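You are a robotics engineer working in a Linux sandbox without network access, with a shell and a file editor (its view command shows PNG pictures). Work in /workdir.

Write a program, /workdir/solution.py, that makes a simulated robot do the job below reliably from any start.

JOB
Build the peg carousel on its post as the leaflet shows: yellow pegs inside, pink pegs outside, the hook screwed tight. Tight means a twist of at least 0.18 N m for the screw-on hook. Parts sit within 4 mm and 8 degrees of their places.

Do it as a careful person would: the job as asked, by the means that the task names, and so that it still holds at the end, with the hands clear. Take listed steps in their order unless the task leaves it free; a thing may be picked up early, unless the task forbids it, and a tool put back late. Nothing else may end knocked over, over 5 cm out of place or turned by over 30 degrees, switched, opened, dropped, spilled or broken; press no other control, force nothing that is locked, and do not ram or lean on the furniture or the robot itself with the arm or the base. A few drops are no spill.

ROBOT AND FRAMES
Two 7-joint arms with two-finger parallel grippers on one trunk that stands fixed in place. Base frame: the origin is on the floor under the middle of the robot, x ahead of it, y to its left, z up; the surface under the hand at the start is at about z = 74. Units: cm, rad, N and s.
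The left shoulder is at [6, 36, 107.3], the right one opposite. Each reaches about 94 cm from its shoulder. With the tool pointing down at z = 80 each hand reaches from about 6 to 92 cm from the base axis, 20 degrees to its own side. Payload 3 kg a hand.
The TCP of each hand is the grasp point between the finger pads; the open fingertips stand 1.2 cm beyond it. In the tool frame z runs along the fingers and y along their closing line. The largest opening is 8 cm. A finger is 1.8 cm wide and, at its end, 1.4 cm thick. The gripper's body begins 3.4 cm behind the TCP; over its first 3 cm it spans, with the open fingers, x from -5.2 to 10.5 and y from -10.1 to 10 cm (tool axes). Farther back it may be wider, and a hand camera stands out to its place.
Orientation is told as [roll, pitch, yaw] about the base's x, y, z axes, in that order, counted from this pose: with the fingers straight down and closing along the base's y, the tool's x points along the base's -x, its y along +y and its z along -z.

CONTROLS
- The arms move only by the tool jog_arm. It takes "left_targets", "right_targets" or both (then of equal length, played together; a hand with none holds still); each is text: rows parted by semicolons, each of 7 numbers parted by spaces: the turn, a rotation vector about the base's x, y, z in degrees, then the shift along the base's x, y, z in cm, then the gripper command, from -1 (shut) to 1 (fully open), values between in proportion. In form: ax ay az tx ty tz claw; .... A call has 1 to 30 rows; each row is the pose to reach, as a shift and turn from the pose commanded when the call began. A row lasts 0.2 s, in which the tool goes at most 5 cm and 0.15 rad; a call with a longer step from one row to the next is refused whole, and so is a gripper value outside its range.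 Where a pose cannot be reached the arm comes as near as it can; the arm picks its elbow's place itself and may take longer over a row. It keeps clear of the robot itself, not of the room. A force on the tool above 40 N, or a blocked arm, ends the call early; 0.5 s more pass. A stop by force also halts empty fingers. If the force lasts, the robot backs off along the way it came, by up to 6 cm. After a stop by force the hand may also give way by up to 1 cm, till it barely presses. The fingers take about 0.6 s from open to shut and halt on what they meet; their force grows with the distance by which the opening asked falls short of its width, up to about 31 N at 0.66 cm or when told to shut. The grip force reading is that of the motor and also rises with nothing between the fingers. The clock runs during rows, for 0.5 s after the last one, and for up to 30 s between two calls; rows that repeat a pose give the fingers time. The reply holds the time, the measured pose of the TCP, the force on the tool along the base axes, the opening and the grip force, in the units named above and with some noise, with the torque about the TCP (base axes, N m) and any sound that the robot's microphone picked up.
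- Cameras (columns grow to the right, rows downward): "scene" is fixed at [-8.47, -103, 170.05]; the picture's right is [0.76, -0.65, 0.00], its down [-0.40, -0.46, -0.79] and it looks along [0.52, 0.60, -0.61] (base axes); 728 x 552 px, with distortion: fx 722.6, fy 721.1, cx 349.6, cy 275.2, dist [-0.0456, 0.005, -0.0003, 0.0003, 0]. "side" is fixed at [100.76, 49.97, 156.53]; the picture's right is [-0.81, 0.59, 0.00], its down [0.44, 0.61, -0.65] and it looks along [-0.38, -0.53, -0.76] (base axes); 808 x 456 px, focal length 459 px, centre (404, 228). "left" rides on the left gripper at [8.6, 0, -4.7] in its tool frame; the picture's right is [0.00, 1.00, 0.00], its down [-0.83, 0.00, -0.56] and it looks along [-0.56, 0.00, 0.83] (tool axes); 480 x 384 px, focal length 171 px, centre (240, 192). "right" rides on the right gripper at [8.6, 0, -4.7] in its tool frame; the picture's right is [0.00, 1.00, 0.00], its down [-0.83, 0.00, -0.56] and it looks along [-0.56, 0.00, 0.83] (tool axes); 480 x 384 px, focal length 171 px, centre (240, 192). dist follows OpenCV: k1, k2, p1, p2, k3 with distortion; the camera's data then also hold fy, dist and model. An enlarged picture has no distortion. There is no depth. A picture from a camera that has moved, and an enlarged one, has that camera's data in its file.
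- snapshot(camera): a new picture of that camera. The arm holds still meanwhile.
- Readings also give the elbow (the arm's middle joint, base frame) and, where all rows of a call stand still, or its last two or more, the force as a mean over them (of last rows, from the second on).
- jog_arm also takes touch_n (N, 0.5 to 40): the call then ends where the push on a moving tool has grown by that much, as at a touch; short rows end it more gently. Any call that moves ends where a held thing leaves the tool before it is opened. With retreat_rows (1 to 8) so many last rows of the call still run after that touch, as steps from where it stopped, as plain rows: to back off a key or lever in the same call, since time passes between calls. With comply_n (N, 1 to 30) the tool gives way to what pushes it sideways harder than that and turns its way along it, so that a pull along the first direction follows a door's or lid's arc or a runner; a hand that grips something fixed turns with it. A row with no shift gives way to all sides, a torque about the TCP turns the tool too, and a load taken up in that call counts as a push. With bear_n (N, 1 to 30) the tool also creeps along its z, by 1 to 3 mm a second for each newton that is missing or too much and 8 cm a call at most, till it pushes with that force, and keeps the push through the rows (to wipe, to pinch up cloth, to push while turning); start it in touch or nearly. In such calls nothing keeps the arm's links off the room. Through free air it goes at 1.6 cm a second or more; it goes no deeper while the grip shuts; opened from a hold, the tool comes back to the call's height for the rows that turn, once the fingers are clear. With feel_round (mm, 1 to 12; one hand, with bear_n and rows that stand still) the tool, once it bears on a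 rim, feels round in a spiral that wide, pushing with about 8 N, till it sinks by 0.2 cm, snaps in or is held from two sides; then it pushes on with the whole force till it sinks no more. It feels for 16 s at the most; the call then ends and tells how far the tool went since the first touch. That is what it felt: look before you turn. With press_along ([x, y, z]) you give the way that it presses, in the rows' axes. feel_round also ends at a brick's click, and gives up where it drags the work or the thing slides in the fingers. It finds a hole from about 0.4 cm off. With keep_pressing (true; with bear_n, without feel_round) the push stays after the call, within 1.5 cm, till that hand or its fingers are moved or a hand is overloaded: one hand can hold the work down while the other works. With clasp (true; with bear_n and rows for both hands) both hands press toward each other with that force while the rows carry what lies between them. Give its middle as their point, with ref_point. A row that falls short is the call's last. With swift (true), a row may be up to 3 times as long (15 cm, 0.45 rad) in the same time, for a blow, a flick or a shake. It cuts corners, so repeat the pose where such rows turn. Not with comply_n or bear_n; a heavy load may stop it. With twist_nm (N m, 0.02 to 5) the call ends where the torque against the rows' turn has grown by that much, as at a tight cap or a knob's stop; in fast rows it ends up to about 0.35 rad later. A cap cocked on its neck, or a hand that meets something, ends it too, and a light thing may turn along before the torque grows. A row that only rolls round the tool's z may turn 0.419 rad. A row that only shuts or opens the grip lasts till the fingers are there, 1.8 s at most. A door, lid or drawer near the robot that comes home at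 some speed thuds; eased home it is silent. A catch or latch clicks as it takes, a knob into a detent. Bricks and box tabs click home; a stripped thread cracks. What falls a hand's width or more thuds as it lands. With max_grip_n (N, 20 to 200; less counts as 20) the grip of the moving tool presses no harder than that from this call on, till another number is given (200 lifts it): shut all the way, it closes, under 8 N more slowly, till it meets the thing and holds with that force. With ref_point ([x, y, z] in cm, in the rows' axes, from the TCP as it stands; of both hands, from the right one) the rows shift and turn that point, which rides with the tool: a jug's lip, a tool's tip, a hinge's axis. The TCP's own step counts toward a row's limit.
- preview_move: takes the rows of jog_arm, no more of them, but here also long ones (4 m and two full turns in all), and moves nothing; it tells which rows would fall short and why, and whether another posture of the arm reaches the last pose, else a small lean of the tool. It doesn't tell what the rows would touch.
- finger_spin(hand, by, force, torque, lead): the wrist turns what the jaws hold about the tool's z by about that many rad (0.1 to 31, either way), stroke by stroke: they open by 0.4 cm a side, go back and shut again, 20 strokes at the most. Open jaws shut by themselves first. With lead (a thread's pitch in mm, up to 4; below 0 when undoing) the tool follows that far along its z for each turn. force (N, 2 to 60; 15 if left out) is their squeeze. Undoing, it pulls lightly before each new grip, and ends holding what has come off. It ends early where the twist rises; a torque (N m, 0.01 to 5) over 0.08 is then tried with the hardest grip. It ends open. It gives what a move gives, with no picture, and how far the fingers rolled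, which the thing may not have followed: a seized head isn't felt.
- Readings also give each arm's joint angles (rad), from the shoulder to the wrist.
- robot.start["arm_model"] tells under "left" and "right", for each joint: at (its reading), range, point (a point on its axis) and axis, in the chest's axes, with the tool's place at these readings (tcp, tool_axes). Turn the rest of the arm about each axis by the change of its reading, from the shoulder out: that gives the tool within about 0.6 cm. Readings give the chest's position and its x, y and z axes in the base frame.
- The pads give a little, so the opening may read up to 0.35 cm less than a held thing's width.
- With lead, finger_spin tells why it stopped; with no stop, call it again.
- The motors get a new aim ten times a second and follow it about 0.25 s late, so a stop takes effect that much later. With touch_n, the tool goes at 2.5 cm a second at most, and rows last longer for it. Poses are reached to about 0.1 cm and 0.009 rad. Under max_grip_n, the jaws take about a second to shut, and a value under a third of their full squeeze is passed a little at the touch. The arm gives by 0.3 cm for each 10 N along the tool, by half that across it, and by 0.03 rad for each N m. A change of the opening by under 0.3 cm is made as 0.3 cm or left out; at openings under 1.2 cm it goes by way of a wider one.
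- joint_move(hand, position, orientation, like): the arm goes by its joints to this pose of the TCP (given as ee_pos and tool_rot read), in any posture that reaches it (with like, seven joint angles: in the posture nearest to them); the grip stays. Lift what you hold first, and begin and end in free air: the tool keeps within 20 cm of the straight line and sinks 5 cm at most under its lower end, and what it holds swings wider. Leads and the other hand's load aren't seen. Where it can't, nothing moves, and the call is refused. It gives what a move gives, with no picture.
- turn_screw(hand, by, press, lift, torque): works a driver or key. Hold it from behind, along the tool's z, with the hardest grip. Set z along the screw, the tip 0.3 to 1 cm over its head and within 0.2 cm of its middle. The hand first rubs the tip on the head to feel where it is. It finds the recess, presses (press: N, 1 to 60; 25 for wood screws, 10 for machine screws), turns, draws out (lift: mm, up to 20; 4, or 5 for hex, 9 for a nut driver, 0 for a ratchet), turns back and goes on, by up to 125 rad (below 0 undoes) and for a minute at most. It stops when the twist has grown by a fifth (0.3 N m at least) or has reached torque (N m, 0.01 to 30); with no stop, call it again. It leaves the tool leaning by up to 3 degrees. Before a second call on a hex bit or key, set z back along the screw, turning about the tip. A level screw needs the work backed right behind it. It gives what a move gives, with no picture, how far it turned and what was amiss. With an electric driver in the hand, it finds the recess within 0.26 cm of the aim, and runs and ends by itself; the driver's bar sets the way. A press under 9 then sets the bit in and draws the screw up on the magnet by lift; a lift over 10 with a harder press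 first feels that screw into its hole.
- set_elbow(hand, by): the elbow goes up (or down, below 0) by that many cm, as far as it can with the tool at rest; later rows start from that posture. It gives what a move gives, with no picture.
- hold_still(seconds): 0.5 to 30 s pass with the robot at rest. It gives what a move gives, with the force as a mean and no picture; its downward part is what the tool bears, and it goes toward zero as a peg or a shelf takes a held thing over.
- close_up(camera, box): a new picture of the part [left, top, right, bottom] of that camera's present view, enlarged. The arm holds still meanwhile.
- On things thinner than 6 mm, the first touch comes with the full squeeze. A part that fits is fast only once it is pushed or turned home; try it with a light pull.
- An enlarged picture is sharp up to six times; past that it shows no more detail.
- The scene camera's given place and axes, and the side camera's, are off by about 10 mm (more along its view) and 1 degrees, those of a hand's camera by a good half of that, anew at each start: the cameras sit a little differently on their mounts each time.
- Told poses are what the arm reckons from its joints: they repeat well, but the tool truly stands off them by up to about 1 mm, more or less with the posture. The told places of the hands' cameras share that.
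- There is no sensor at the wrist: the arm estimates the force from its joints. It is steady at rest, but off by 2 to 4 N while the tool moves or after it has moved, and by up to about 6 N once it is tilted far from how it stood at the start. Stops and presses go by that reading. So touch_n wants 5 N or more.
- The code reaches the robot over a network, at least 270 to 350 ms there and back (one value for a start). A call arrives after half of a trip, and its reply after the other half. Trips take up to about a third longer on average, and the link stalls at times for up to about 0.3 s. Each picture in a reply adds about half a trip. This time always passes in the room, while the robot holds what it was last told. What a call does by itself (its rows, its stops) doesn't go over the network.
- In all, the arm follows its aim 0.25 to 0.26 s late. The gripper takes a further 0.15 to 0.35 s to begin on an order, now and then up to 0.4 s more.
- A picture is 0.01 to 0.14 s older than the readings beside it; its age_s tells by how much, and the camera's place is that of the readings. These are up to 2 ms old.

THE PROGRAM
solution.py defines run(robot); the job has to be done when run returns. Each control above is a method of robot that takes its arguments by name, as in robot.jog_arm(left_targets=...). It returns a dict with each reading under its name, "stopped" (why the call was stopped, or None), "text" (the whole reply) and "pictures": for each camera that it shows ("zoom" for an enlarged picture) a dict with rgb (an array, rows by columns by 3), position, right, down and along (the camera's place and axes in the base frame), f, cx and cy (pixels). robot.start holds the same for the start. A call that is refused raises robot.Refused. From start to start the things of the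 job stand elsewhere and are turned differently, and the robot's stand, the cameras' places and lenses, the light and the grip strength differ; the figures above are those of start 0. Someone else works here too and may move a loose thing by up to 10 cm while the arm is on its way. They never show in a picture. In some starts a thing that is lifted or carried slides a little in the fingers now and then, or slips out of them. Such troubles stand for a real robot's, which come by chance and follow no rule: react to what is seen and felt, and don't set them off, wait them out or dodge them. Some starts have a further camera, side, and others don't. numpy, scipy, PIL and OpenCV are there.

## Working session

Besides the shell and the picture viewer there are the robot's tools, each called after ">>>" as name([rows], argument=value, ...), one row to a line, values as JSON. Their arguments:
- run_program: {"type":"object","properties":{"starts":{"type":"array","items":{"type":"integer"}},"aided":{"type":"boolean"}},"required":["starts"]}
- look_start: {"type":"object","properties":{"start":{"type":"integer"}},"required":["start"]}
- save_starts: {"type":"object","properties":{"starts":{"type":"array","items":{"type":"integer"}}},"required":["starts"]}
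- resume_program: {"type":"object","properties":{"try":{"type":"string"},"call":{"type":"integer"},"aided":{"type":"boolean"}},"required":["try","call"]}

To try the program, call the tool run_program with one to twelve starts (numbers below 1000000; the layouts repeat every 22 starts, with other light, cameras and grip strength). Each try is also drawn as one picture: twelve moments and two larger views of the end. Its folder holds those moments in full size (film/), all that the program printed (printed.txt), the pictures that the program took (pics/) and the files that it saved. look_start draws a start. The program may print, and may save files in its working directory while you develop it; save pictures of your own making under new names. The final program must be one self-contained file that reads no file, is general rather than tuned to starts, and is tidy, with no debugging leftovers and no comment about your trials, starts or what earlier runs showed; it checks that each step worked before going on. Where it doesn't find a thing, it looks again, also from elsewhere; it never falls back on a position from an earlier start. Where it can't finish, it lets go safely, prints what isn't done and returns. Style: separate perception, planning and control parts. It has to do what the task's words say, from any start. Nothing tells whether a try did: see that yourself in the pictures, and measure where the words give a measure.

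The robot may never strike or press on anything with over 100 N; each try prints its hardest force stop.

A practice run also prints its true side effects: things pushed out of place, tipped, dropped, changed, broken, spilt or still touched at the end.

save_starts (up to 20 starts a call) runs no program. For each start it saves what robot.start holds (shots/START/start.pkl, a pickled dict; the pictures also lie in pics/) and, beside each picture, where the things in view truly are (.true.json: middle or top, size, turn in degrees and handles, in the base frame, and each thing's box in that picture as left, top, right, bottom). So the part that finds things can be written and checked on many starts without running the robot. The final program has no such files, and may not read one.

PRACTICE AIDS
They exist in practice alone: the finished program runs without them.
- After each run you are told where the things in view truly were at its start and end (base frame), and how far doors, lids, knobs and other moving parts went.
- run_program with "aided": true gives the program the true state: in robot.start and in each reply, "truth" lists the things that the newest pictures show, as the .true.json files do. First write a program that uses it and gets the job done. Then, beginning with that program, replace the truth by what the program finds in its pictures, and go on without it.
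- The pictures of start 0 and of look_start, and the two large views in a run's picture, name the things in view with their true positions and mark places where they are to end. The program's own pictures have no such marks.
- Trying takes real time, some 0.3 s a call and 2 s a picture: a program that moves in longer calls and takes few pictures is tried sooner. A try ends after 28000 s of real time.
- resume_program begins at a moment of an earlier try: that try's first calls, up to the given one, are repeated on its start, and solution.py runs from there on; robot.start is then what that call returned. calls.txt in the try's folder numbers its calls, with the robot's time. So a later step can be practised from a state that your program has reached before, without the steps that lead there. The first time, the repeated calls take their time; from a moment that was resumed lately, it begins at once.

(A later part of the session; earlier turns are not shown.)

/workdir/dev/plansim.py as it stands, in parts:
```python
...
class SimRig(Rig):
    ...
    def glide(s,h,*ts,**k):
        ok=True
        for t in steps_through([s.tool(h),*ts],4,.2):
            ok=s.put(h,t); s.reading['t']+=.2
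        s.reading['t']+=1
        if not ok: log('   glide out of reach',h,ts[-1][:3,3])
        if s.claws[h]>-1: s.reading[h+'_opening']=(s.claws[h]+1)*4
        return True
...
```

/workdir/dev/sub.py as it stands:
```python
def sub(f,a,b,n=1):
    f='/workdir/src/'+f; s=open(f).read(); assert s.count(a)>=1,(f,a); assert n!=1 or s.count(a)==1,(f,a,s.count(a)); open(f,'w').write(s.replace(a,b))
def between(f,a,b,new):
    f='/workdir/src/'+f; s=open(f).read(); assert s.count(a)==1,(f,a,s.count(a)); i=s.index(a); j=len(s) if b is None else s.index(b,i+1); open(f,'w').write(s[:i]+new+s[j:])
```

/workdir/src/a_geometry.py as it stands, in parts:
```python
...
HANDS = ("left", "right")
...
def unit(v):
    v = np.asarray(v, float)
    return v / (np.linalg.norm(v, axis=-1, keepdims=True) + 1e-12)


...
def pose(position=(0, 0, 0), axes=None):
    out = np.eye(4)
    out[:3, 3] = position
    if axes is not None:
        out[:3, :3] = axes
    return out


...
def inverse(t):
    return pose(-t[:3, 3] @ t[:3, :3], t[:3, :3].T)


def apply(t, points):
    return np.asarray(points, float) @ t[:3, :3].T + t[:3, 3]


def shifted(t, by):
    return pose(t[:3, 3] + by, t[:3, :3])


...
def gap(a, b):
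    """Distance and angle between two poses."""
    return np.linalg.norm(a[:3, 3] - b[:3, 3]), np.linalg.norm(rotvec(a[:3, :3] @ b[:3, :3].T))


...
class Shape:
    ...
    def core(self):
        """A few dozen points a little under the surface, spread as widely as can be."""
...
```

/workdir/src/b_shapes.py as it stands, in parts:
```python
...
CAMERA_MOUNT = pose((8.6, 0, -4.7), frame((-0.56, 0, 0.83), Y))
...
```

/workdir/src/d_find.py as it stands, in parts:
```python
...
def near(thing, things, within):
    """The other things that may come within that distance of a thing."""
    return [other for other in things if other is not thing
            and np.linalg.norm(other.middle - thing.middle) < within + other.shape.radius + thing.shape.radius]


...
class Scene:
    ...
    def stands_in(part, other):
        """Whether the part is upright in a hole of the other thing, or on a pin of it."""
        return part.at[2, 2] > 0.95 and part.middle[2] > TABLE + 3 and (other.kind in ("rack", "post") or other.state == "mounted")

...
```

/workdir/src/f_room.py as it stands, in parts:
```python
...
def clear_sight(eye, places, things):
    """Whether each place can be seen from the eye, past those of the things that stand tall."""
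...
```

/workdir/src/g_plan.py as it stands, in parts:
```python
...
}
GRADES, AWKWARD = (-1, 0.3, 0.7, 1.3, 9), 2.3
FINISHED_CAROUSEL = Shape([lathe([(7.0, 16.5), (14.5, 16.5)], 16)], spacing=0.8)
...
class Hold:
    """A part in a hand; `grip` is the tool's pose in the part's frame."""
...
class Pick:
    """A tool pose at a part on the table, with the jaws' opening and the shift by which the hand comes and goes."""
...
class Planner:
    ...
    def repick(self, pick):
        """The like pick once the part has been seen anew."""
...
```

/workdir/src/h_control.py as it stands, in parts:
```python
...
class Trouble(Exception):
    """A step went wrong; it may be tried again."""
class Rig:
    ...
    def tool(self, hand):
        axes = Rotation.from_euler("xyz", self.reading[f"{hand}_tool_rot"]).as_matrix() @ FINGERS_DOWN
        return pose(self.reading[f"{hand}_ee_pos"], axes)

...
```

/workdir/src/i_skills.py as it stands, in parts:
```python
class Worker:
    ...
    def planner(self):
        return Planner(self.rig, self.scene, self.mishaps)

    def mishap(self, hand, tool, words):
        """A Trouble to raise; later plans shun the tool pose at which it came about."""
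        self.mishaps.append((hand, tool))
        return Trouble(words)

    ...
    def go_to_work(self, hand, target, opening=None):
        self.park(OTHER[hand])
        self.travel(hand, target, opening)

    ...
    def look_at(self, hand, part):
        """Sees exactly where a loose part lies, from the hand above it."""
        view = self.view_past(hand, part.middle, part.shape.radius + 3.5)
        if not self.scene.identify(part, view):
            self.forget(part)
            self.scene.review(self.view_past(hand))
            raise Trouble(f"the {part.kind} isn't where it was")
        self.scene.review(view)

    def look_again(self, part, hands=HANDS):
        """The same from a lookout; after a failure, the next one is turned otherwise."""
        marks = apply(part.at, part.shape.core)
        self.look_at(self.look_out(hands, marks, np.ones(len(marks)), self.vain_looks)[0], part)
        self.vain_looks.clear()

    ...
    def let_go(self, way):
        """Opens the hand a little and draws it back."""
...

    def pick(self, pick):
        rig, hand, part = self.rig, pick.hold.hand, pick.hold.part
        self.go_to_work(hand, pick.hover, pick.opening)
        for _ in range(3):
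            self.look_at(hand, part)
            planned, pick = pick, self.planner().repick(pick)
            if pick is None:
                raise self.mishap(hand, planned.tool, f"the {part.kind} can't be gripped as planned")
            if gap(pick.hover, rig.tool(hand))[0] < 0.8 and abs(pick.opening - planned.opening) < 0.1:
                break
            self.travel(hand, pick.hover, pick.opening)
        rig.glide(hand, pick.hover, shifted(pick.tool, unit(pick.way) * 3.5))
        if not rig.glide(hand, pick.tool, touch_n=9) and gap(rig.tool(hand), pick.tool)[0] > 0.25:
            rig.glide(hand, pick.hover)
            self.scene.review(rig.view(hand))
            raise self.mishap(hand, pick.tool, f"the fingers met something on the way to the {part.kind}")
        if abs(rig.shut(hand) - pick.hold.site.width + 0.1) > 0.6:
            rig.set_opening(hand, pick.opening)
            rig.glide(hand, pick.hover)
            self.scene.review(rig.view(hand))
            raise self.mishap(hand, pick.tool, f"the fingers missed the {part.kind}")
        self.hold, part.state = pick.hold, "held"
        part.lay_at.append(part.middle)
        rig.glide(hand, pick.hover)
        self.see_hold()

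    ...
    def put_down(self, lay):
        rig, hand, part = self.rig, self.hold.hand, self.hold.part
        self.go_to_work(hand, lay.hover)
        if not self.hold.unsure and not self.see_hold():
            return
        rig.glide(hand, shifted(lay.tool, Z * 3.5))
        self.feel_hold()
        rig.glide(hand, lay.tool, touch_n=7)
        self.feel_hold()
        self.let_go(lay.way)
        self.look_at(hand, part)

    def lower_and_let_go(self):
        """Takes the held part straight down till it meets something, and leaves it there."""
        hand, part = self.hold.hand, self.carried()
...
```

```bash
cd /workdir; sed -n 305,505p src/g_plan.py
```

```text
        return True

    def access(self, hand, part, grips, ways):
        """For each grip, the best opening for coming in along its way, and a cost for how tight that is."""
        room, count = self.room(hand, part), len(grips)
        tools, spans = np.array([grip.tool for grip in grips]), np.array([grip.span for grip in grips])
        passing = along(tools, ways, (0, 0.12, 0.3, 0.55, 1))
        body = least(np.minimum(room.for_body(passing), body_clearance(passing, part.skin()) + 0.4), count)
        plays = np.minimum(np.array([[0.9], [0.55], [0.3]]), (MAX_OPENING - spans) / 2)
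        above = along(tools, ways, (0.1, 0.2, 0.3, 0.42, 0.55))
        fingers = np.array([least(np.minimum(finger_clearance(passing, openings, room.fine),
                                             finger_clearance(above, openings, part.skin()) + 0.1), count)
                            for openings in np.repeat(spans + 2 * plays, 5, axis=1)]).clip(None, plays)
        best = fingers.argmax(0), np.arange(count)
        shut = finger_clearance(tools, [grip.site.width for grip in grips], room.fine)
        free = (body > 0.45) & (fingers[best] > 0.15) & (shut > -0.05)
        tightness = 0.4 * np.maximum(1.5 - body, 0) + 1.2 * np.maximum(0.55 - fingers[best], 0)
        return spans + 2 * plays[best], np.where(free, tightness, np.inf)

    def can_leave(self, part, grip, way):
        """Whether the part is free to turn straight in the jaws, and then to go along the way."""
        def work():
            swept = np.vstack([apply(blend(part.at, grip.rest, share), part.shape.core) for share in (0.5, 1)])
            others = [other for other in near(part, self.things, 6) if grip.rest is not part.at]
            turns = all(other.distance(swept).min() > 0.15 for other in others)
            return turns and self.lifts_freely(part, grip.rest, way)

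        return self.remembered((part, *grip.rest.round(2).ravel(), *way.round()), work)

    def picks(self, part, grips, hands=HANDS):
        """Those of the grips that a hand can take the part by, the best first."""
        options = [(grip.cost, grip, LIFT) for grip in grips]
        options += [(grip.cost + 0.2, grip, -grip.tool[:3, 2] * (12 if grip.tool[2, 2] > -0.9 else 7)) for grip in grips
                    if grip.tool[2, 2] > (-0.98 if part.shape is HOOK else -0.9)]
        picks = []
        for hand in hands if options else ():
            costs, chosen, ways = (np.array(column) for column in zip(*options))
            tools, room = np.array([grip.tool for grip in chosen]), self.room(hand, part)
            index = np.flatnonzero(room.for_body(tools) > 0.45)
            costs[index] += self.strain(hand, tools[index], ways[index], room)
            index = [k for k in index if costs[k] < 5 and self.can_leave(part, chosen[k], ways[k])]
            for k, opening, tightness in zip(index, *self.access(hand, part, chosen[index], ways[index])) if index else ():
                hold = Hold(hand, part, chosen[k].site, inverse(chosen[k].rest) @ tools[k])
                picks += [Pick(hold, tools[k], opening, ways[k], costs[k] + tightness)] * int(np.isfinite(tightness))
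        return sorted(picks, key=lambda pick: pick.cost)

    def grips(self, part, skewed):
        return self.remembered((part, "grips", skewed), lambda: grips_on(part.shape, part.at, TABLE)
                               + (skewed_grips(part) if skewed else []))

    def graded_picks(self, part, grade):
        """The picks by grips from the plainest (grade 0) to the most awkward (3)."""
        low, high = GRADES[grade:grade + 2]
        return self.remembered((part, "picks", grade), lambda: self.picks(
            part, [grip for grip in self.grips(part, grade == 3) if low < grip.cost <= high]))

    def repick(self, pick):
        """The like pick once the part has been seen anew."""
        part = pick.hold.part
        skewed = gap(pick.tool @ inverse(pick.hold.grip), part.at)[1] > 0.15
        grips = [grip for grip in self.grips(part, skewed)
                 if grip.site is pick.hold.site and gap(grip.tool, pick.tool)[1] < 0.35]
        picks = self.picks(part, grips, [pick.hold.hand])
        return min(picks, key=lambda like: like.cost + 2 * gap(like.tool, pick.tool)[1], default=None)

    def best_pick(self, parts, onward=lambda hold: 0, grades=range(4)):
        """A good pick of one of the parts, counting in the cost of going on with it."""
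        best, least_cost = None, np.inf
        for grade, part in itertools.product(grades, parts):
            if least_cost < 0.9 + 0.6 * grade:
                break
            for pick in self.graded_picks(part, grade)[:12]:
                cost = pick.cost + onward(pick.hold) if pick.cost < least_cost else np.inf
                if cost < least_cost:
                    best, least_cost = pick, cost
        return best

    # Mounting

    def seats(self, hold):
        """For each free place that the hand can put the part in as it holds it, the best way; the easiest first."""
        def work():
            options = [(carrier, place @ turn(Z * spin), k) for k, (carrier, place) in enumerate(self.scene.free_places(hold.part.kind))
                       for spin in fitting.spins]
            tools = np.array([carrier.at @ place @ hold.grip for carrier, place, _ in options])
            passing = along(tools, Z * (fitting.entry + HOVER), (0, 0.3, 1))
            body = least(room.for_body(passing), len(tools))
            fingers = finger_clearance(tools, hold.site.width + LET_GO, room.fine)
            costs = np.where((body > 0.7) & (fingers > 0.05), 0.3 * np.maximum(2.2 - body, 0) + lean + blind, np.inf)
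            free = np.isfinite(costs)
            costs[free] += self.strain(hold.hand, tools[free], Z * (fitting.entry + HOVER + 6), room)
            best = {}
            for k in np.argsort(costs)[:(costs < 4).sum()]:
                carrier, place, number = options[k]
                if number not in best and (hold.part.shape is not HOOK or self.can_screw(hold.hand, tools[k])):
                    best[number] = Seat(carrier, place, tools[k], costs[k])
            return list(best.values())

        fitting, room = FITTINGS[hold.part.kind], self.room(hold.hand, hold.part)
        lean = angle_between(hold.grip[:3, 2], -Z)
        blind = 0.6 * (hold.part.shape is ARM and hold.grip[0, 0] > 0.5)
        if lean > fitting.lean or not self.scene.free_places(hold.part.kind):
            return []
        return self.remembered((hold.hand, hold.part.kind, *hold.grip.round(1).ravel()), work)

    def press(self, part, goal):
        """A hand, and the pose in which its shut fingers are on top of the part once that is home."""
        top = apply(goal, Z * (part.shape.corners[:, 2].max() + FINGER_REACH))
        tools = np.array([downward(top, yaw_of(goal) + yaw, pitch) for yaw in all_round(4) for pitch in (0, -0.2, 0.2)])
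        options = []
        for hand in HANDS:
            room = self.room(hand, part)
            free = tools[(room.for_body(tools) > 0.7) & (finger_clearance(tools, 0, room.fine) > -0.2)]
            costs = self.strain(hand, free, LIFT, room) + 20 * (1 + free[:, 2, 2])
            options += [(cost, hand, tool) for cost, tool in zip(costs, free) if np.isfinite(cost)]
        return min(options, key=lambda option: option[0])[1:] if options else None

    def can_screw(self, hand, tool):
        """Whether the wrist has a whole stroke clockwise left, and a little more."""
        chain = self.chains[hand]
        stroke = [pose(tool[:3, 3], rot(-Z * angle) @ tool[:3, :3]) for angle in np.linspace(0, STROKE + 0.3, 12)]
        postures = chain.follow(chain.best_postures(tool)[0][0], stroke)
        return postures is not None and abs(np.ptp(postures[:, 6]) - STROKE - 0.3) < 0.4

    def screwing_grips(self, hook, hands=HANDS):
        """Hands and tool poses on the top of the mounted hook's ring, the easiest first."""
        top = self.scene.the("hub").at[:3, 3] * (1, 1, 0) + Z * (hook.at[2, 3] + HOOK_TOP - 0.4)
        tools = np.array([downward(top, yaw_of(hook.at) + angle) for angle in (0, np.pi)])
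        options = [(cost, hand, tool) for hand in hands
                   for tool, cost in zip(tools, self.strain(hand, tools, Z * 6, self.room(hand, hook))) if np.isfinite(cost)]
        return [option[1:] for option in sorted(options, key=lambda option: option[0])]

    # Handing over

    def mounting_holds(self, hand, part):
        """Holds in which the hand could mount the part, with their costs."""
        def work():
            grips = grips_on(part.shape, np.eye(4), -PEG_HEAD if part.shape is PEG else -0.2, [np.pi / 2])
            holds = [(grip.cost, Hold(hand, part, grip.site, grip.tool)) for grip in grips]
            return [(cost + self.seats(hold)[0].cost, hold) for cost, hold in holds if self.seats(hold)]

        return self.remembered((hand, part.kind), work)

    def takeovers(self, hold):
        """Holds in which the other hand can take the part out of this one and mount it, with their costs."""
        return self.remembered((hold.hand, hold.part.kind, "takeovers", *hold.grip.round(1).ravel()),
                               lambda: beside(hold, all_spins(self.mounting_holds(OTHER[hold.hand], hold.part), 24)))

    def side_takeovers(self, hold):
        """Holds in which the other hand can take the part out of this one as if it lay on the table."""
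        rest = kinds()[hold.part.kind].usual[0]
        holds = [(grip.cost, Hold(OTHER[hold.hand], hold.part, grip.site, inverse(rest) @ grip.tool))
                 for grip in grips_on(hold.part.shape, rest, TABLE - 2) if grip.cost < 1]
        return beside(hold, all_spins(holds, 12))

    def relays(self, hold):
        """Such holds from which this hand can take the part back and mount it."""
        def work():
            options = self.side_takeovers(hold)[:40] if self.mounting_holds(hold.hand, hold.part) else []
            good = ((cost + self.takeovers(other)[0][0], other) for cost, other in options if self.takeovers(other))
            return sorted(itertools.islice(good, 4), key=lambda option: option[0])

        return self.remembered((hold.hand, hold.part.kind, "relays", *hold.grip.round(1).ravel()), work)

    def meeting(self, hold, other):
        """A pose of the part, low over the table and away from its edges, at which both hands can be on it; and a cost."""
        sides = hold.grip[:3, 2] - other.grip[:3, 2]
        both = hold.grip[:3, 2] + other.grip[:3, 2] + 0.01 * hold.grip[:3, 0]
        middle = pose((hold.grip[:3, 3] + other.grip[:3, 3]) / 2, frame(sides, both))
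        toward = -np.pi / 2 if hold.hand == "left" else np.pi / 2
        turns = np.array([pose(axes=frame(heading(toward + swing), -Z) @ rot(Z * tilt)) @ inverse(middle)
                          for swing in (0, -0.45, 0.45, -0.9, 0.9) for tilt in all_round(16)])
        turns = turns[np.maximum((turns @ hold.grip)[:, 2, 2], (turns @ other.grip)[:, 2, 2]) < 0.1 - 0.4 * np.linalg.norm(both)]
        places = self.scene.table.places(5, 6)
        places = places[np.abs(places[:, 1]) < 42]
        places = (places + Z * (TABLE + np.array([9, 13, 18, 24, 30]))[:, None, None]).reshape(-1, 3)
        reach = np.max([np.linalg.norm(places - chain.points[0], axis=1) for chain in self.chains.values()], axis=0)
        off_post = np.linalg.norm((places - self.scene.the("post").middle)[:, :2], axis=1)
        risks = 0.03 * (places[:, 2] - TABLE) + 0.08 * np.maximum(18 - self.scene.table.margin(places), 0) + 0.4 * (off_post < 19)
        risks += 0.03 * np.maximum(reach - 75, 0)
        best = (np.inf, None)
        for batch in np.array_split(np.argsort(risks)[:(reach < 98).sum()], 16):
            if len(batch) and len(turns) and risks[batch[0]] + 0.5 < best[0]:
                ats = along(np.tile(turns, (len(batch), 1, 1)), np.repeat(places[batch], len(turns), axis=0), [1])
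                costs = self.meeting_costs(hold, other, ats) + np.repeat(risks[batch], len(turns))
                best = min(best, (costs.min(), ats[costs.argmin()]), key=lambda option: option[0])
        return best

    def meeting_costs(self, hold, other, ats):
        room = Room(self.things, self.wall, np.empty((0, 3)))
        costs = np.where(room.for_load(ats, hold.part.shape.core) > 3, 0.0, np.inf)
        for each, share in itertools.product((hold, other), (0, 1)):
            free = np.flatnonzero(np.isfinite(costs))
            if len(free):
                tools = ats[free] @ each.grip @ pose(-Z * STAND_OFF * share)
                costs[free] += np.where(room.for_body(tools, False) > 2.5, 0, np.inf)
        for each in (hold, other):
            free = np.flatnonzero(np.isfinite(costs))
            tools = ats[free] @ each.grip
            costs[free] += self.strain(each.hand, tools, -STAND_OFF * tools[:, :3, 2], room)
        return costs
```

```bash
cd /workdir; cat src/f_room.py src/h_control.py; cat dev/st.py dev/pv.py
```

```text
# ======================================================================================================================
# Planning, part 2: the free room, routes through it, and places to look from
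# ======================================================================================================================

PARKED = {"left": downward((20, 66, 112), 0.6), "right": downward((20, -66, 112), -0.6)}
STATIONS = [{"left": downward((55, 20, 112), 0, 0.25), "right": downward((55, -34, 112), 0, 0.25)},
            {"left": downward((50, 24, 114), -0.8, 0.3), "right": downward((50, -30, 114), 0.8, 0.3)},
            {"left": downward((64, 12, 113), 0.5, 0.3), "right": downward((64, -40, 113), -0.5, 0.3)}]


class Room:
    """What a hand has to keep clear of: the table, the wall behind it, some things, and points on the other arm."""

    def __init__(self, things, wall, arm):
        self.things, self.wall, self.arm = things, wall, arm

    @cached_property
    def fine(self):
        return np.vstack([self.arm, *(thing.skin() for thing in self.things)])

    @cached_property
    def rough(self):
        return np.vstack([self.arm, *(apply(thing.at, thing.shape.rough_skin) for thing in self.things)])

    @cached_property
    def tree(self):
        return cKDTree(self.rough)

    @cached_property
    def fine_tree(self):
        return cKDTree(self.fine)

    def walls(self, tools, corners):
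        """How near these corners, riding with each tool pose, come to the table or the wall."""
        ahead = (tools[:, 0, :3] @ corners.T).max(1) + tools[:, 0, 3]
        return np.minimum(lowest(tools, corners) - TABLE, self.wall - ahead)

    def for_body(self, tools, fine=True):
        return np.minimum(body_clearance(tools, self.fine if fine else self.rough), self.walls(tools, GRIPPER_BODY.corners))

    def for_load(self, tools, load, fine=False):
        """The clearance of points that ride with the tool."""
        points = np.einsum("nij,mj->nmi", tools[:, :3, :3], load) + tools[:, None, :3, 3]
        free = (self.fine_tree if fine else self.tree).query(points, distance_upper_bound=1 if fine else 5)[0]
        return np.minimum(free.min(1), self.walls(tools, load))

    def for_arm(self, chain, postures):
        middles, radii = chain.balls(postures)
        free = np.minimum(self.tree.query(middles, distance_upper_bound=20)[0], self.wall - middles[..., 0])
        return (np.minimum(free, middles[..., 2] - TABLE) - radii).min(1)

    def for_travel(self, tools, opening, load):
        parts = [self.for_body(tools, False), finger_clearance(tools, opening, self.rough),
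                 tools[:, 2, 3] - fingertip_depth(tools, opening) - TABLE]
        return np.minimum.reduce(parts + ([] if load is None else [self.for_load(tools, load)]))


@dataclass
class Route:
    """Tool poses with their postures. Where it isn't `plain`, the arm can't be left to pick the postures itself."""
    path: np.ndarray
    postures: np.ndarray
    plain: bool


class Router:
    """Finds ways through a room for one hand, with its jaws at some opening and with the points of its load."""

    def __init__(self, chain, room, opening, load):
        self.chain, self.room, self.opening, self.load = chain, room, opening, load

    def clearance(self, tools):
        return self.room.for_travel(np.array(tools), self.opening, self.load)

    def routes(self, start, posture, target):
        """Routes to the target: straight over the top, or else drawing back at either end."""
        final, cost = self.chain.best_postures(target, posture)
        ends = [self.retreats(start, posture), self.retreats(target, final[0])] if np.isfinite(cost[0]) else [[], []]
        pairs = sorted(itertools.product(*ends), key=lambda pair: len(pair[0][0]) + len(pair[1][0]))
        for (out, out_postures), (back, back_postures) in pairs[:12]:
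            for path, postures in itertools.islice(self.over_the_top(out[-1], out_postures[-1], back[-1], back_postures[-1]), 2):
                path = np.concatenate([out[1:], path, back[-2::-1]])
                postures = np.concatenate([out_postures[1:], postures, back_postures[-2::-1]])
                yield Route(path, postures, self.is_plain(posture, path, postures))

    def is_plain(self, posture, path, postures):
        """Whether the arm, picking its own postures along the path, stays clear and ends much as planned."""
        own = self.chain.follow(posture, path)
        return (own is not None and np.abs(own[-1] - postures[-1]).max() < 1.4
                and self.room.for_arm(self.chain, own).min() > min(self.room.for_arm(self.chain, postures).min() - 0.7, 2))

    def retreats(self, tool, posture):
        """Straight ways from a pose on which the room gets no tighter, the first of no length."""
        homeward = unit((self.chain.points[0] - tool[:3, 3]) * (1, 1, 0))
        outward = Y * np.sign(self.chain.points[0, 1])
        found = [(tool[None], posture[None])]
        for shift in (-9 * tool[:3, 2], 14 * outward, 14 * homeward + 5 * Z, 22 * unit(outward - tool[:3, 2])):
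            path = np.concatenate([[tool], steps_through([tool, shifted(tool, shift)], 2, 1)])
            postures, reached = self.chain.solve(path, [posture] * len(path))
            free = self.clearance(path), self.room.for_arm(self.chain, postures)
            if reached.all() and all(each.min() > min(each[0] - 0.2, 2) for each in free):
                found.append((path, postures))
        return found

    def over_the_top(self, start, posture, target, final):
        """Free ways that go up, across with the wrist turning evenly, and down; the lowest first."""
        chain, room = self.chain, self.room
        count = 2 + int(max(gap(start, target)[0] / 3, np.abs(final - posture).max() / 0.12))
        shares = np.linspace(0, 1, count)[:, None]
        between = posture + shares * (final - posture)
        arc = chain.forward(between)[2]
        arc[0], arc[-1] = start, target
        line = start[:3, 3] + shares * (target[:3, 3] - start[:3, 3])
        at_ends = np.minimum(self.clearance([start, target]) - 0.25, 0.5)
        arm_at_ends = min(room.for_arm(chain, np.array([posture, final])).min() - 0.5, 2.5)
        for floor, places in itertools.product(np.arange(line[:, 2].min(), 126, 3.5), (line, arc[:, :3, 3])):
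            across = arc.copy()
            across[:, :2, 3], across[:, 2, 3] = places[:, :2], np.maximum(line[:, 2], floor)
            up, down = steps_through([start, across[0]], 2, 1), steps_through([across[-1], target], 2, 1)
            wanted = np.concatenate([up, across[1:], down])
            postures, reached = chain.solve(wanted, np.vstack([[posture] * len(up), between[1:], [final] * len(down)]))
            path = np.where(reached[:, None, None], wanted, chain.forward(postures)[2])
            away = [np.linalg.norm(path[:, :2, 3] - end[:2, 3], axis=1)
                    + 10 * np.linalg.norm(rotation_errors(path[:, :3, :3], end[None, :3, :3]), axis=1)
                    for end in (start, target)]
            needed = np.minimum(2.2, (at_ends[:, None] + 0.3 * np.array(away)).min(0))
            if (np.abs(np.diff(postures, axis=0)).max() < 0.7 and room.for_arm(chain, postures).min() > arm_at_ends
                    and (self.clearance(path) > needed).all()):
                yield path, postures


def milestones(postures):
    """Indices of some of the postures, near enough each other for the joints to go straight from one to the next."""
    travelled = np.r_[0, np.abs(np.diff(postures, axis=0)).max(1).cumsum()] // 0.5
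    return [*np.flatnonzero(np.diff(travelled)), len(postures) - 1]


def clear_sight(eye, places, things):
    """Whether each place can be seen from the eye, past those of the things that stand tall."""
    clear = np.ones(len(places), bool)
    for thing in things:
        if thing.middle[2] > TABLE + 2.5:
            back = inverse(thing.at)
            clear &= ~thing.shape.hides(apply(back, eye), apply(back, places), -0.2, 0.97)
    return clear


def in_free_view(local):
    """Whether points, given in a hand camera's frame, lie in that part of its picture which the gripper leaves free."""
    x, y, z = np.moveaxis(local, -1, 0)
    return (np.abs(x) < 1.3 * z) & (y > -1.05 * z) & (y < 0.36 * z)


def detail(eye, places):
    """From 0 to 1, how well a hand camera makes out small things at these places."""
    offsets = eye - places
    return np.minimum(30 * offsets[:, 2] / (offsets ** 2).sum(1), 1) ** 2


def made_out(view, places, things):
    """From 0 to 1, how well a picture has shown each place."""
    return detail(view.eye, places) * clear_sight(view.eye, places, things) * in_free_view(apply(inverse(view.at), places))


def lookouts(table, things, places, weights):
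    """Tool poses over the table, and how much of the weighted places the hand's camera would make out from each."""
    turns = np.array([downward((0, 0, 0), yaw, 0.35) for yaw in all_round(8)])
    cameras = turns @ CAMERA_MOUNT
    tools, gains = [], []
    for eye in (table.places(9, 0) + Z * (TABLE + np.array([24, 35]))[:, None, None]).reshape(-1, 3):
        worth = weights * detail(eye, places)
        if worth.sum() > 0.03 * weights.sum():
            gains += list(in_free_view((places - eye) @ cameras[:, :3, :3]) @ (worth * clear_sight(eye, places, things)))
            tools += [shifted(tool, eye - camera[:3, 3]) for tool, camera in zip(turns, cameras)]
    return np.array(tools), np.array(gains)


# ======================================================================================================================
# Control: the calls to the robot
# ======================================================================================================================

class Trouble(Exception):
    """A step went wrong; it may be tried again."""


class Rig:
    """The robot's controls, in terms of poses."""

    def __init__(self, robot):
        self.robot = robot
        self.reading = robot.start
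        chest = pose(self.reading["chest position"], np.transpose(self.reading["chest axes"]))
        self.chains = {hand: Chain(self.reading["arm_model"][hand], chest) for hand in HANDS}
        self.cameras = {hand: Camera() for hand in HANDS}
        self.claws = {hand: self.claw_for(self.opening(hand)) for hand in HANDS}

    @staticmethod
    def claw_for(opening):
        return float(np.clip(2 * opening / MAX_OPENING - 1, -1, 1))

    def tool(self, hand):
        axes = Rotation.from_euler("xyz", self.reading[f"{hand}_tool_rot"]).as_matrix() @ FINGERS_DOWN
        return pose(self.reading[f"{hand}_ee_pos"], axes)

    def joints(self, hand):
        return np.array(self.reading[f"{hand}_joint angles"])

    def opening(self, hand):
        return self.reading[f"{hand}_opening"]

    def force(self, hand):
        return np.array(self.reading[f"{hand}_wrist_force"])

    def twist(self, hand):
        """The torque against a clockwise turn, taken at rest."""
        self.call("hold_still", seconds=0.5)
        return self.reading[f"{hand}_ft_torque"][2]

    def gripper(self, hand, with_camera=True):
        return Thing("gripper", gripper_shape(self.opening(hand), with_camera), self.tool(hand))

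    @property
    def stopped(self):
        return self.reading["stopped"]

    def call(self, name, **given):
        try:
            self.reading = getattr(self.robot, name)(**given)
        except self.robot.Refused as refusal:
            raise Trouble(f"{name} was refused: {refusal}") from None

    def rows(self, hand, path):
        start, turns = self.tool(hand), [np.zeros(3)]
        for at in path:
            short = rotvec(at[:3, :3] @ start[:3, :3].T)
            turns.append(min(short, short - 2 * np.pi * unit(short), key=lambda way: np.linalg.norm(way - turns[-1])))
        return [(*np.degrees(way), *(at[:3, 3] - start[:3, 3]), self.claws[hand]) for way, at in zip(turns[1:], path)]

    @staticmethod
    def targets(hand, rows):
        return {f"{hand}_targets": "; ".join(" ".join(f"{value:.3f}" for value in row) for row in rows)}

    def jog(self, hand, rows, **options):
        self.call("jog_arm", **self.targets(hand, rows), **options)

    def reached(self, hand, target):
        far, angle = gap(self.tool(hand), target)
        return not self.stopped and far < 0.5 and angle < 0.04

    def can_glide(self, hand, path):
        """Whether the arm can follow these poses from its present posture."""
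        some = path[np.unique(np.linspace(0, len(path) - 1, 20).astype(int))]
        return "short" not in self.robot.preview_move(**self.targets(hand, self.rows(hand, some)))["text"]

    def glide(self, hand, *targets, step=3.5, swing=0.13, **options):
        """Straight on through these tool poses. Tells whether the tool got to the last one."""
        path = evenly(steps_through([self.tool(hand), *targets], step / 4, swing / 4), self.tool(hand), step, swing)
        for first in range(0, len(path), 30):
            self.jog(hand, self.rows(hand, path[first:first + 30]), **options)
            if self.stopped:
                break
        return self.reached(hand, targets[-1])

    def swing(self, hand, target, posture):
        """By the joints to a tool pose. Tells whether the tool got there."""
        angles = Rotation.from_matrix(target[:3, :3] @ FINGERS_DOWN).as_euler("xyz")
        try:
            self.call("joint_move", hand=hand, position=target[:3, 3].tolist(), orientation=angles.tolist(),
                      like=posture.tolist())
        except Trouble:
            return False
        return self.reached(hand, target)

    def follow(self, hand, route):
        """Along a route, by the joints where the arm can't glide along it. Tells whether the tool got to its end."""
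        path, postures = route.path, route.postures
        if not (route.plain and self.can_glide(hand, path)):
            return all(self.swing(hand, path[k], postures[k]) for k in milestones(postures))
        if self.glide(hand, *path):
            self.mind_elbow(hand, postures[-1])
        return self.reached(hand, path[-1])

    def mind_elbow(self, hand, posture):
        """Raises the elbow if it has sunk away from where this posture has it."""
        now, planned = self.chains[hand].forward([self.joints(hand), posture])[1][:, 3]
        if np.linalg.norm(planned - now) > 6 and planned[2] > now[2] + 0.5:
            self.call("set_elbow", hand=hand, by=planned[2] - now[2])

    def set_opening(self, hand, opening):
        self.claws[hand] = self.claw_for(opening)
        self.jog(hand, [(0, 0, 0, 0, 0, 0, self.claws[hand])] * 2)

    def shut(self, hand):
        """Grips with full force and gives the opening that is left."""
        self.set_opening(hand, 0)
        return self.opening(hand)

    def view(self, hand, point=None, radius=None):
        """A picture from the hand's camera: the whole view, or the ball of that radius round a point enlarged."""
        if point is None:
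            picture = self.robot.snapshot(camera=hand)["pictures"][hand]
        else:
            picture = self.robot.close_up(camera=hand, box=self.zoom_box(hand, point, radius))["pictures"]["zoom"]
        return self.as_view(hand, picture)

    def as_view(self, hand, picture):
        return View(picture, self.cameras[hand], [self.gripper(hand, False), self.gripper(OTHER[hand])])

    def zoom_box(self, hand, point, radius):
        lens = self.robot.start["pictures"][hand]
        size = np.array(lens["rgb"].shape[1::-1])
        local = apply(inverse(self.tool(hand) @ CAMERA_MOUNT @ self.cameras[hand].correction), point)
        depth = max(local[2], 1.0)
        middle = local[:2] / depth * lens["f"] + (lens["cx"], lens["cy"])
        half = size / 2 * np.clip(2 * radius * lens["f"] * np.linalg.norm(local) / depth ** 2 / size[1], 1 / 6, 1)
        middle = np.clip(middle, half, size - half)
        return [int(round(value)) for value in (*(middle - half), *(middle + half))]
import sys; _a=sys.argv; sys.argv=['x']
exec(open('/workdir/dev/why.py').read().split("if __name__=='__main__':\n    for n in map")[0]); sys.argv=_a
def at(run,call=None):
    """the job as it stood at a move boundary of a run"""
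    ss=states(run); d=ss[-1] if call is None else [s for s in ss if s['call']==call][-1]
    job=Job(Fake(int(run.split('start')[1])%22)); thaw(job,d); job.worker.rig.reading=d['reading']; return job
def show(job,kinds_=None):
    for t in job.scene.things:
        if kinds_ is None or t.kind in kinds_: print(' ',t.kind,t.state,np.round(t.middle,2),'z-axis',np.round(t.at[:3,2],2),'yaw %.1f'%np.degrees(yaw_of(t.at)))
def pic(run,call,job,hand,opening=8.0):
    """the picture of that call as a View"""
    import glob,os,json
    d=glob.glob('/workdir/runs/%s*'%run)[0]
    calls=[int(l.split()[0]) for l in open(d+'/calls.txt') if l.split()[-1] in('snapshot','close_up')]
    files=sorted((f for f in glob.glob(d+'/pics/*.png') if not os.path.basename(f).startswith('000')),key=lambda f:int(os.path.basename(f).split('_')[0]))
    f=dict(zip(calls[len(calls)-len(files):],files))[call]
    p={k:np.array(v) if isinstance(v,list) else v for k,v in json.load(open(f[:-4]+'.json')).items()}; p['rgb']=cv2.imread(f)[...,::-1].copy()
    v=View(p,job.worker.rig.cameras[hand],[])
    m=v.told@inverse(CAMERA_MOUNT); v.blockers=[Thing('gripper',gripper_shape(opening,False),m)]
    return v
# perception harness on saved runs (no stubs)
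import sys,time,pickle,glob as _g
exec(open('/workdir/dev/x.py').read())
exec(open('/workdir/dev/trace.py').read())
L=[]; log=lambda *a:L.append(a[0])
import re
def ags(): r=' '.join(re.search(r'agree 0?(\S+)',l).group(1) for l in L if 'agree' in l); L.clear(); return r
def at(run,call=None):
    """the job as it stood at a move boundary of a run"""
    ss=states(run); d=ss[-1] if call is None else [s for s in ss if s['call']==call][-1]
    job=Job(Fake(int(run.split('start')[1])%22)); thaw(job,d); job.worker.rig.reading=d['reading']; return job
def show(job,kinds_=None):
    for t in job.scene.things:
        if kinds_ is None or t.kind in kinds_: print(' ',t.kind,t.state,np.round(t.middle,2),'z-axis',np.round(t.at[:3,2],2),'yaw %.1f'%np.degrees(yaw_of(t.at)))
def pic(run,call,job,hand,opening=8.0):
    """the picture of that call as a View"""
    import glob,os,json
    d=glob.glob('/workdir/runs/%s*'%run)[0]
    calls=[int(l.split()[0]) for l in open(d+'/calls.txt') if l.split()[-1] in('snapshot','close_up')]
    files=sorted((f for f in glob.glob(d+'/pics/*.png') if not os.path.basename(f).startswith('000')),key=lambda f:int(os.path.basename(f).split('_')[0]))
    f=dict(zip(calls[len(calls)-len(files):],files))[call]
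    p={k:np.array(v) if isinstance(v,list) else v for k,v in json.load(open(f[:-4]+'.json')).items()}; p['rgb']=cv2.imread(f)[...,::-1].copy()
    v=View(p,job.worker.rig.cameras[hand],[])
    m=v.told@inverse(CAMERA_MOUNT); v.blockers=[Thing('gripper',gripper_shape(opening,False),m)]
    return v
```

```bash
cd /workdir; cat dev/sub.py; cat > /tmp/e1.py <<'EOF'
exec(open('/workdir/dev/sub.py').read())
sub('g_plan.py','''    def picks(self, part, grips, hands=HANDS):''','''    def hidden(self, part, tool):
        """The share of a loose part that other things hide from the camera of a hand at that pose."""
        others = [other for other in near(part, self.things, 10) if not self.scene.stands_in(part, other)]
        return 1 - clear_sight((tool @ CAMERA_MOUNT)[:3, 3], apply(part.at, part.shape.core[:16]), others).mean()

    def picks(self, part, grips, hands=HANDS):''')
sub('g_plan.py','''                hold = Hold(hand, part, chosen[k].site, inverse(chosen[k].rest) @ tools[k])
                picks += [Pick(hold, tools[k], opening, ways[k], costs[k] + tightness)] * int(np.isfinite(tightness))
''','''                if np.isfinite(tightness):
                    hold = Hold(hand, part, chosen[k].site, inverse(chosen[k].rest) @ tools[k])
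                    cost = costs[k] + tightness + 0.4 * self.hidden(part, shifted(tools[k], ways[k]))
                    picks.append(Pick(hold, tools[k], opening, ways[k], cost))
''')
sub('i_skills.py','''            raise Trouble(f"the {part.kind} isn't where it was")''','''            raise self.mishap(hand, self.rig.tool(hand), f"the {part.kind} isn't where it was")''')
between('i_skills.py','    def pick(self, pick):','        rig.glide(hand, pick.hover, shifted(pick.tool, unit(pick.way) * 3.5))','''    def close_in(self, pick):
        """Takes the hand over the part, and sees how that lies. Gives the pick as it then has to be."""
        hand, part = pick.hold.hand, pick.hold.part
        for _ in range(3):
            hidden = self.planner().hidden(part, pick.hover) > HIDDEN
            if hidden:
                self.look_again(part, [hand])
            else:
                self.go_to_work(hand, pick.hover, pick.opening)
                self.look_at(hand, part)
            planned, pick = pick, self.planner().repick(pick)
            if pick is None:
                raise self.mishap(hand, planned.tool, f"the {part.kind} can't be gripped as planned")
            if hidden:
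                break
            if gap(pick.hover, planned.hover)[0] < 0.8 and abs(pick.opening - planned.opening) < 0.1:
                return pick
        self.go_to_work(hand, pick.hover, pick.opening)
        return pick

    def pick(self, pick):
        pick = self.close_in(pick)
        rig, hand, part = self.rig, pick.hold.hand, pick.hold.part
''')
sub('i_skills.py','''        self.let_go(lay.way)
        self.look_at(hand, part)''','''        self.let_go(lay.way)
        if self.planner().hidden(part, rig.tool(hand)) > HIDDEN:
            self.look_again(part, [hand])
        else:
            self.look_at(hand, part)''')
sub('g_plan.py','GRADES, AWKWARD = (-1, 0.3, 0.7, 1.3, 9), 2.3','GRADES, AWKWARD, HIDDEN = (-1, 0.3, 0.7, 1.3, 9), 2.3, 0.35')
EOF
python3 /tmp/e1.py; grep -n "def close_in" -A28 src/i_skills.py; cat dev/build.sh; cat dev/trace.py | head -120; grep -n "core" src/a_geometry.py
```

```text
def sub(f,a,b,n=1):
    f='/workdir/src/'+f; s=open(f).read(); assert s.count(a)>=1,(f,a); assert n!=1 or s.count(a)==1,(f,a,s.count(a)); open(f,'w').write(s.replace(a,b))
def between(f,a,b,new):
    f='/workdir/src/'+f; s=open(f).read(); assert s.count(a)==1,(f,a,s.count(a)); i=s.index(a); j=len(s) if b is None else s.index(b,i+1); open(f,'w').write(s[:i]+new+s[j:])
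193:    def close_in(self, pick):
194-        """Takes the hand over the part, and sees how that lies. Gives the pick as it then has to be."""
195-        hand, part = pick.hold.hand, pick.hold.part
196-        for _ in range(3):
197-            hidden = self.planner().hidden(part, pick.hover) > HIDDEN
198-            if hidden:
199-                self.look_again(part, [hand])
200-            else:
201-                self.go_to_work(hand, pick.hover, pick.opening)
202-                self.look_at(hand, part)
203-            planned, pick = pick, self.planner().repick(pick)
204-            if pick is None:
205-                raise self.mishap(hand, planned.tool, f"the {part.kind} can't be gripped as planned")
206-            if hidden:
207-                break
208-            if gap(pick.hover, planned.hover)[0] < 0.8 and abs(pick.opening - planned.opening) < 0.1:
209-                return pick
210-        self.go_to_work(hand, pick.hover, pick.opening)
211-        return pick
212-
213-    def pick(self, pick):
214-        pick = self.close_in(pick)
215-        rig, hand, part = self.rig, pick.hold.hand, pick.hold.part
216-        rig.glide(hand, pick.hover, shifted(pick.tool, unit(pick.way) * 3.5))
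217-        if not rig.glide(hand, pick.tool, touch_n=9) and gap(rig.tool(hand), pick.tool)[0] > 0.25:
218-            rig.glide(hand, pick.hover)
219-            self.scene.review(rig.view(hand))
220-            raise self.mishap(hand, pick.tool, f"the fingers met something on the way to the {part.kind}")
221-        if abs(rig.shut(hand) - pick.hold.site.width + 0.1) > 0.6:
#!/bin/bash
# build.sh          -> self-contained solution.py
# build.sh dev [RUN CALL] -> frozen copy of the sources plus the tracing wrapper
cd /workdir
if [ "$1" = dev ]; then
  { cat src/*.py; echo; echo "import time,pickle,sys,os,glob as _g"; echo "class Fake:
    def __init__(s,n): s.start=pickle.load(open(f'/workdir/shots/{n}/start.pkl','rb'))"; cat dev/trace.py
    echo "def run(robot):"; echo "    STOP[0]=lambda job:sum('!!' in l for l in LOG)>=${MAXT:-8} ${EXTRA}"
    if [ -n "$2" ]; then echo "    dev_run(robot,('$2',$3))"; else echo "    dev_run(robot)"; fi; } > solution.py
else
  cat src/*.py > solution.py
fi
python -m py_compile solution.py && wc -l solution.py
# dev wrapper: logs the skills' calls, and dumps the state before each move
import functools,traceback,copy
np.set_printoptions(precision=2,suppress=True,linewidth=200); LOG=[]; T0=time.time()
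def log(*a):
    line=' '.join(str(x) for x in a); LOG.append(line); open('log.txt','a').write(line+'\n')
CALLS=[0]
class Counted:
    def __init__(s,r): s._r=r; s.start=r.start; s.Refused=r.Refused
    def __getattr__(s,n):
        f=getattr(s._r,n)
        def g(**k):
            CALLS[0]+=1; r=f(**k)
            if r.get('stopped'): log('      #%d stop'%CALLS[0],n,r['stopped'][:130],*[(np.round(r[h+'_ee_pos'],1).tolist(),np.round(r[h+'_wrist_force']).tolist()) for h in HANDS if h+'_targets' in k])
            if n=='set_elbow': log('      elbow',k['hand'],round(k['by'],1),np.round(r[k['hand']+'_elbow']).tolist(),np.round(r[k['hand']+'_joint angles'],1).tolist())
            if n=='preview_move' and 'short' in r['text']: log('      preview',r['text'][:260])
            for key in r:
                if 'sound' in key or 'hear' in key: log('      sound',r[key])
            return r
        return g
def brief(x):
    if isinstance(x,Pick): return '%s %s site%s %s tilt%.0f open%.1f cost%.2f'%(x.hold.hand,x.hold.part.kind,x.hold.site.point,x.tool[:3,3],np.degrees(angle_between(x.tool[:3,2],-Z)),x.opening,x.cost)
    if isinstance(x,Push): return '%s %s %s from %s by %s tilt%.0f cost%.2f'%(x.hand,x.part.kind,x.part.middle,x.tool[:3,3],x.stroke,np.degrees(angle_between(x.tool[:3,2],-Z)),x.cost)
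    if isinstance(x,Seat): return 'on %s %s tilt%.0f cost%.2f'%(x.carrier.kind,x.tool[:3,3],np.degrees(angle_between(x.tool[:3,2],-Z)),x.cost)
    if isinstance(x,Thing): return '%s %s'%(x.kind,x.middle)
    if isinstance(x,Hold): return 'to %s %s'%(x.hand,x.grip[:3,3])
    if isinstance(x,np.ndarray) and x.shape==(4,4): return str(x[:3,3])
    return str(x)[:40]
def traced(cls,name):
    f=getattr(cls,name)
    def g(self,*a,**k):
        log('#%d t%.0f r%.0f'%(CALLS[0],self.rig.reading['t'],time.time()-T0),name,*[brief(x) for x in a])
        try: return f(self,*a,**k)
        except Trouble as e: log('   !!',e); raise
    setattr(cls,name,g)
for _n in ('survey','search','pick','push','put_down','hand_over','mount','screw_hook','inspect','turn_carousel','press_home','look_again'): traced(Worker,_n)
_locate=locate; DETAIL=[False]
def locate(thing,views,*a,**k):
    b=thing.at; r=_locate(thing,views,*a,**k)
    if sys._getframe(1).f_code.co_name in('refit','see_in_hand') and sys._getframe(2).f_code.co_name!='fitted': log('      #%d %s %s agree %.2f moved %s tilt %.1f turn %.1f'%(CALLS[0],sys._getframe(1).f_code.co_name,thing.kind,r,thing.at[:3,3]-b[:3,3],np.degrees(angle_between(thing.at[:3,2],b[:3,2])),np.degrees(gap(thing.at,b)[1])))
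    return r
_idf=Scene.identify
def _idf2(self,p,v):
    b=p.at; r=_idf(self,p,v); log('      #%d identify %s %s agree %.2f at %s axis %s moved %s'%(CALLS[0],p.kind,r,edge_agreement(p,[v],near(p,self.present(),20)),p.middle,p.at[:3,2],p.at[:3,3]-b[:3,3])); return r
Scene.identify=_idf2
_tw=Worker.twist_held
def _twist(self,h):
    o=self.rig.opening(h); r=_tw(self,h); log('      twist %.2f yaw %.0f z %.2f open %.2f'%(r,np.degrees(self.rig.reading[h+'_tool_rot'][2]),self.rig.tool(h)[2,3],o)); return r
Worker.twist_held=_twist
_top=Scene.twist_on_post
def _top2(self):
    r=_top(self); hub=self.the("post").at@FITTINGS["hub"].places[0]
    log('      twist_on_post %.1f'%np.degrees(r),[round(float(np.degrees(np.angle(complex(*apply(inverse(hub)@a.at,X*10.8)[:2])**6))/6),1) for a in self.of('arm')]); return r
Scene.twist_on_post=_top2
_shut=Rig.shut
def _shut2(self,h):
    r=_shut(self,h)
    if sys._getframe(1).f_code.co_name!='grip_ring': log('      shut %.2f force %.1f'%(r,self.reading[h+'_finger_force']),self.force(h))
    return r
Rig.shut=_shut2
def freeze(job):
    w=job.worker; S=w.scene
    return dict(call=CALLS[0],things=[(t.kind,t.at.copy(),t.state) for t in S.things],table=S.table and (S.table.low,S.table.high),cams={h:(c.correction,c.grey) for h,c in w.rig.cameras.items()},claws=dict(w.rig.claws),
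      hold=w.hold and (w.hold.hand,S.things.index(w.hold.part),SITES[w.hold.part.shape].index(w.hold.site),w.hold.grip.copy(),w.hold.unsure),flags={k:getattr(job,k) for k in('surveyed','tight','trued','checked','purpose')},last=w.last_seen,
      reading={k:v for k,v in w.rig.reading.items() if k!='pictures'})
def thaw(job,d):
    w=job.worker; S=w.scene
    S.things=[Thing(k,kinds()[k].shape,at.copy(),kinds()[k].colour,state=st) for k,at,st in d['things']]
    S.table=Table.__new__(Table); S.table.low,S.table.high=d['table']
    for h,(c,g) in d['cams'].items(): w.rig.cameras[h].correction,w.rig.cameras[h].grey=c,g
    w.rig.claws=dict(d['claws']); w.last_seen=d['last']; job.__dict__.update(d['flags'])
    if d['hold']: h,i,s,g,u=d['hold']; p=S.things[i]; w.hold=Hold(h,p,SITES[p.shape][s],g,u)
STATES=[]
_nm=Job.next_move
class Halt(BaseException): pass
STOP=[lambda job:False]
def _next(self):
    STATES.append(freeze(self)); pickle.dump(STATES,open('states.pkl','wb'))
    if STOP[0](self): raise Halt
    try: return _nm(self)
    except (Trouble,Halt): raise
    except Exception: log('   !! BUG',traceback.format_exc()[-700:]); raise
Job.next_move=_next
def states(run): return pickle.load(open(_g.glob('/workdir/runs/%s*/states.pkl'%run)[0],'rb'))
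def dev_run(robot,resume=None):
    if resume: robot.start['pictures']=Fake(0).start['pictures']
    job=Job(Counted(robot))
    if resume: d=[s for s in states(resume[0]) if s['call']==resume[1]][-1]; thaw(job,d); CALLS[0]=d['call']
    try: job.do(); job.wind_up()
    except Halt: pass
    except Exception: print(traceback.format_exc()[-900:])
    STATES.append(freeze(job)); pickle.dump(STATES,open('states.pkl','wb'))
    print('undone',job.undone()[:2],'real %.0f s'%(time.time()-T0))
    return job
245:    def core(self):
```

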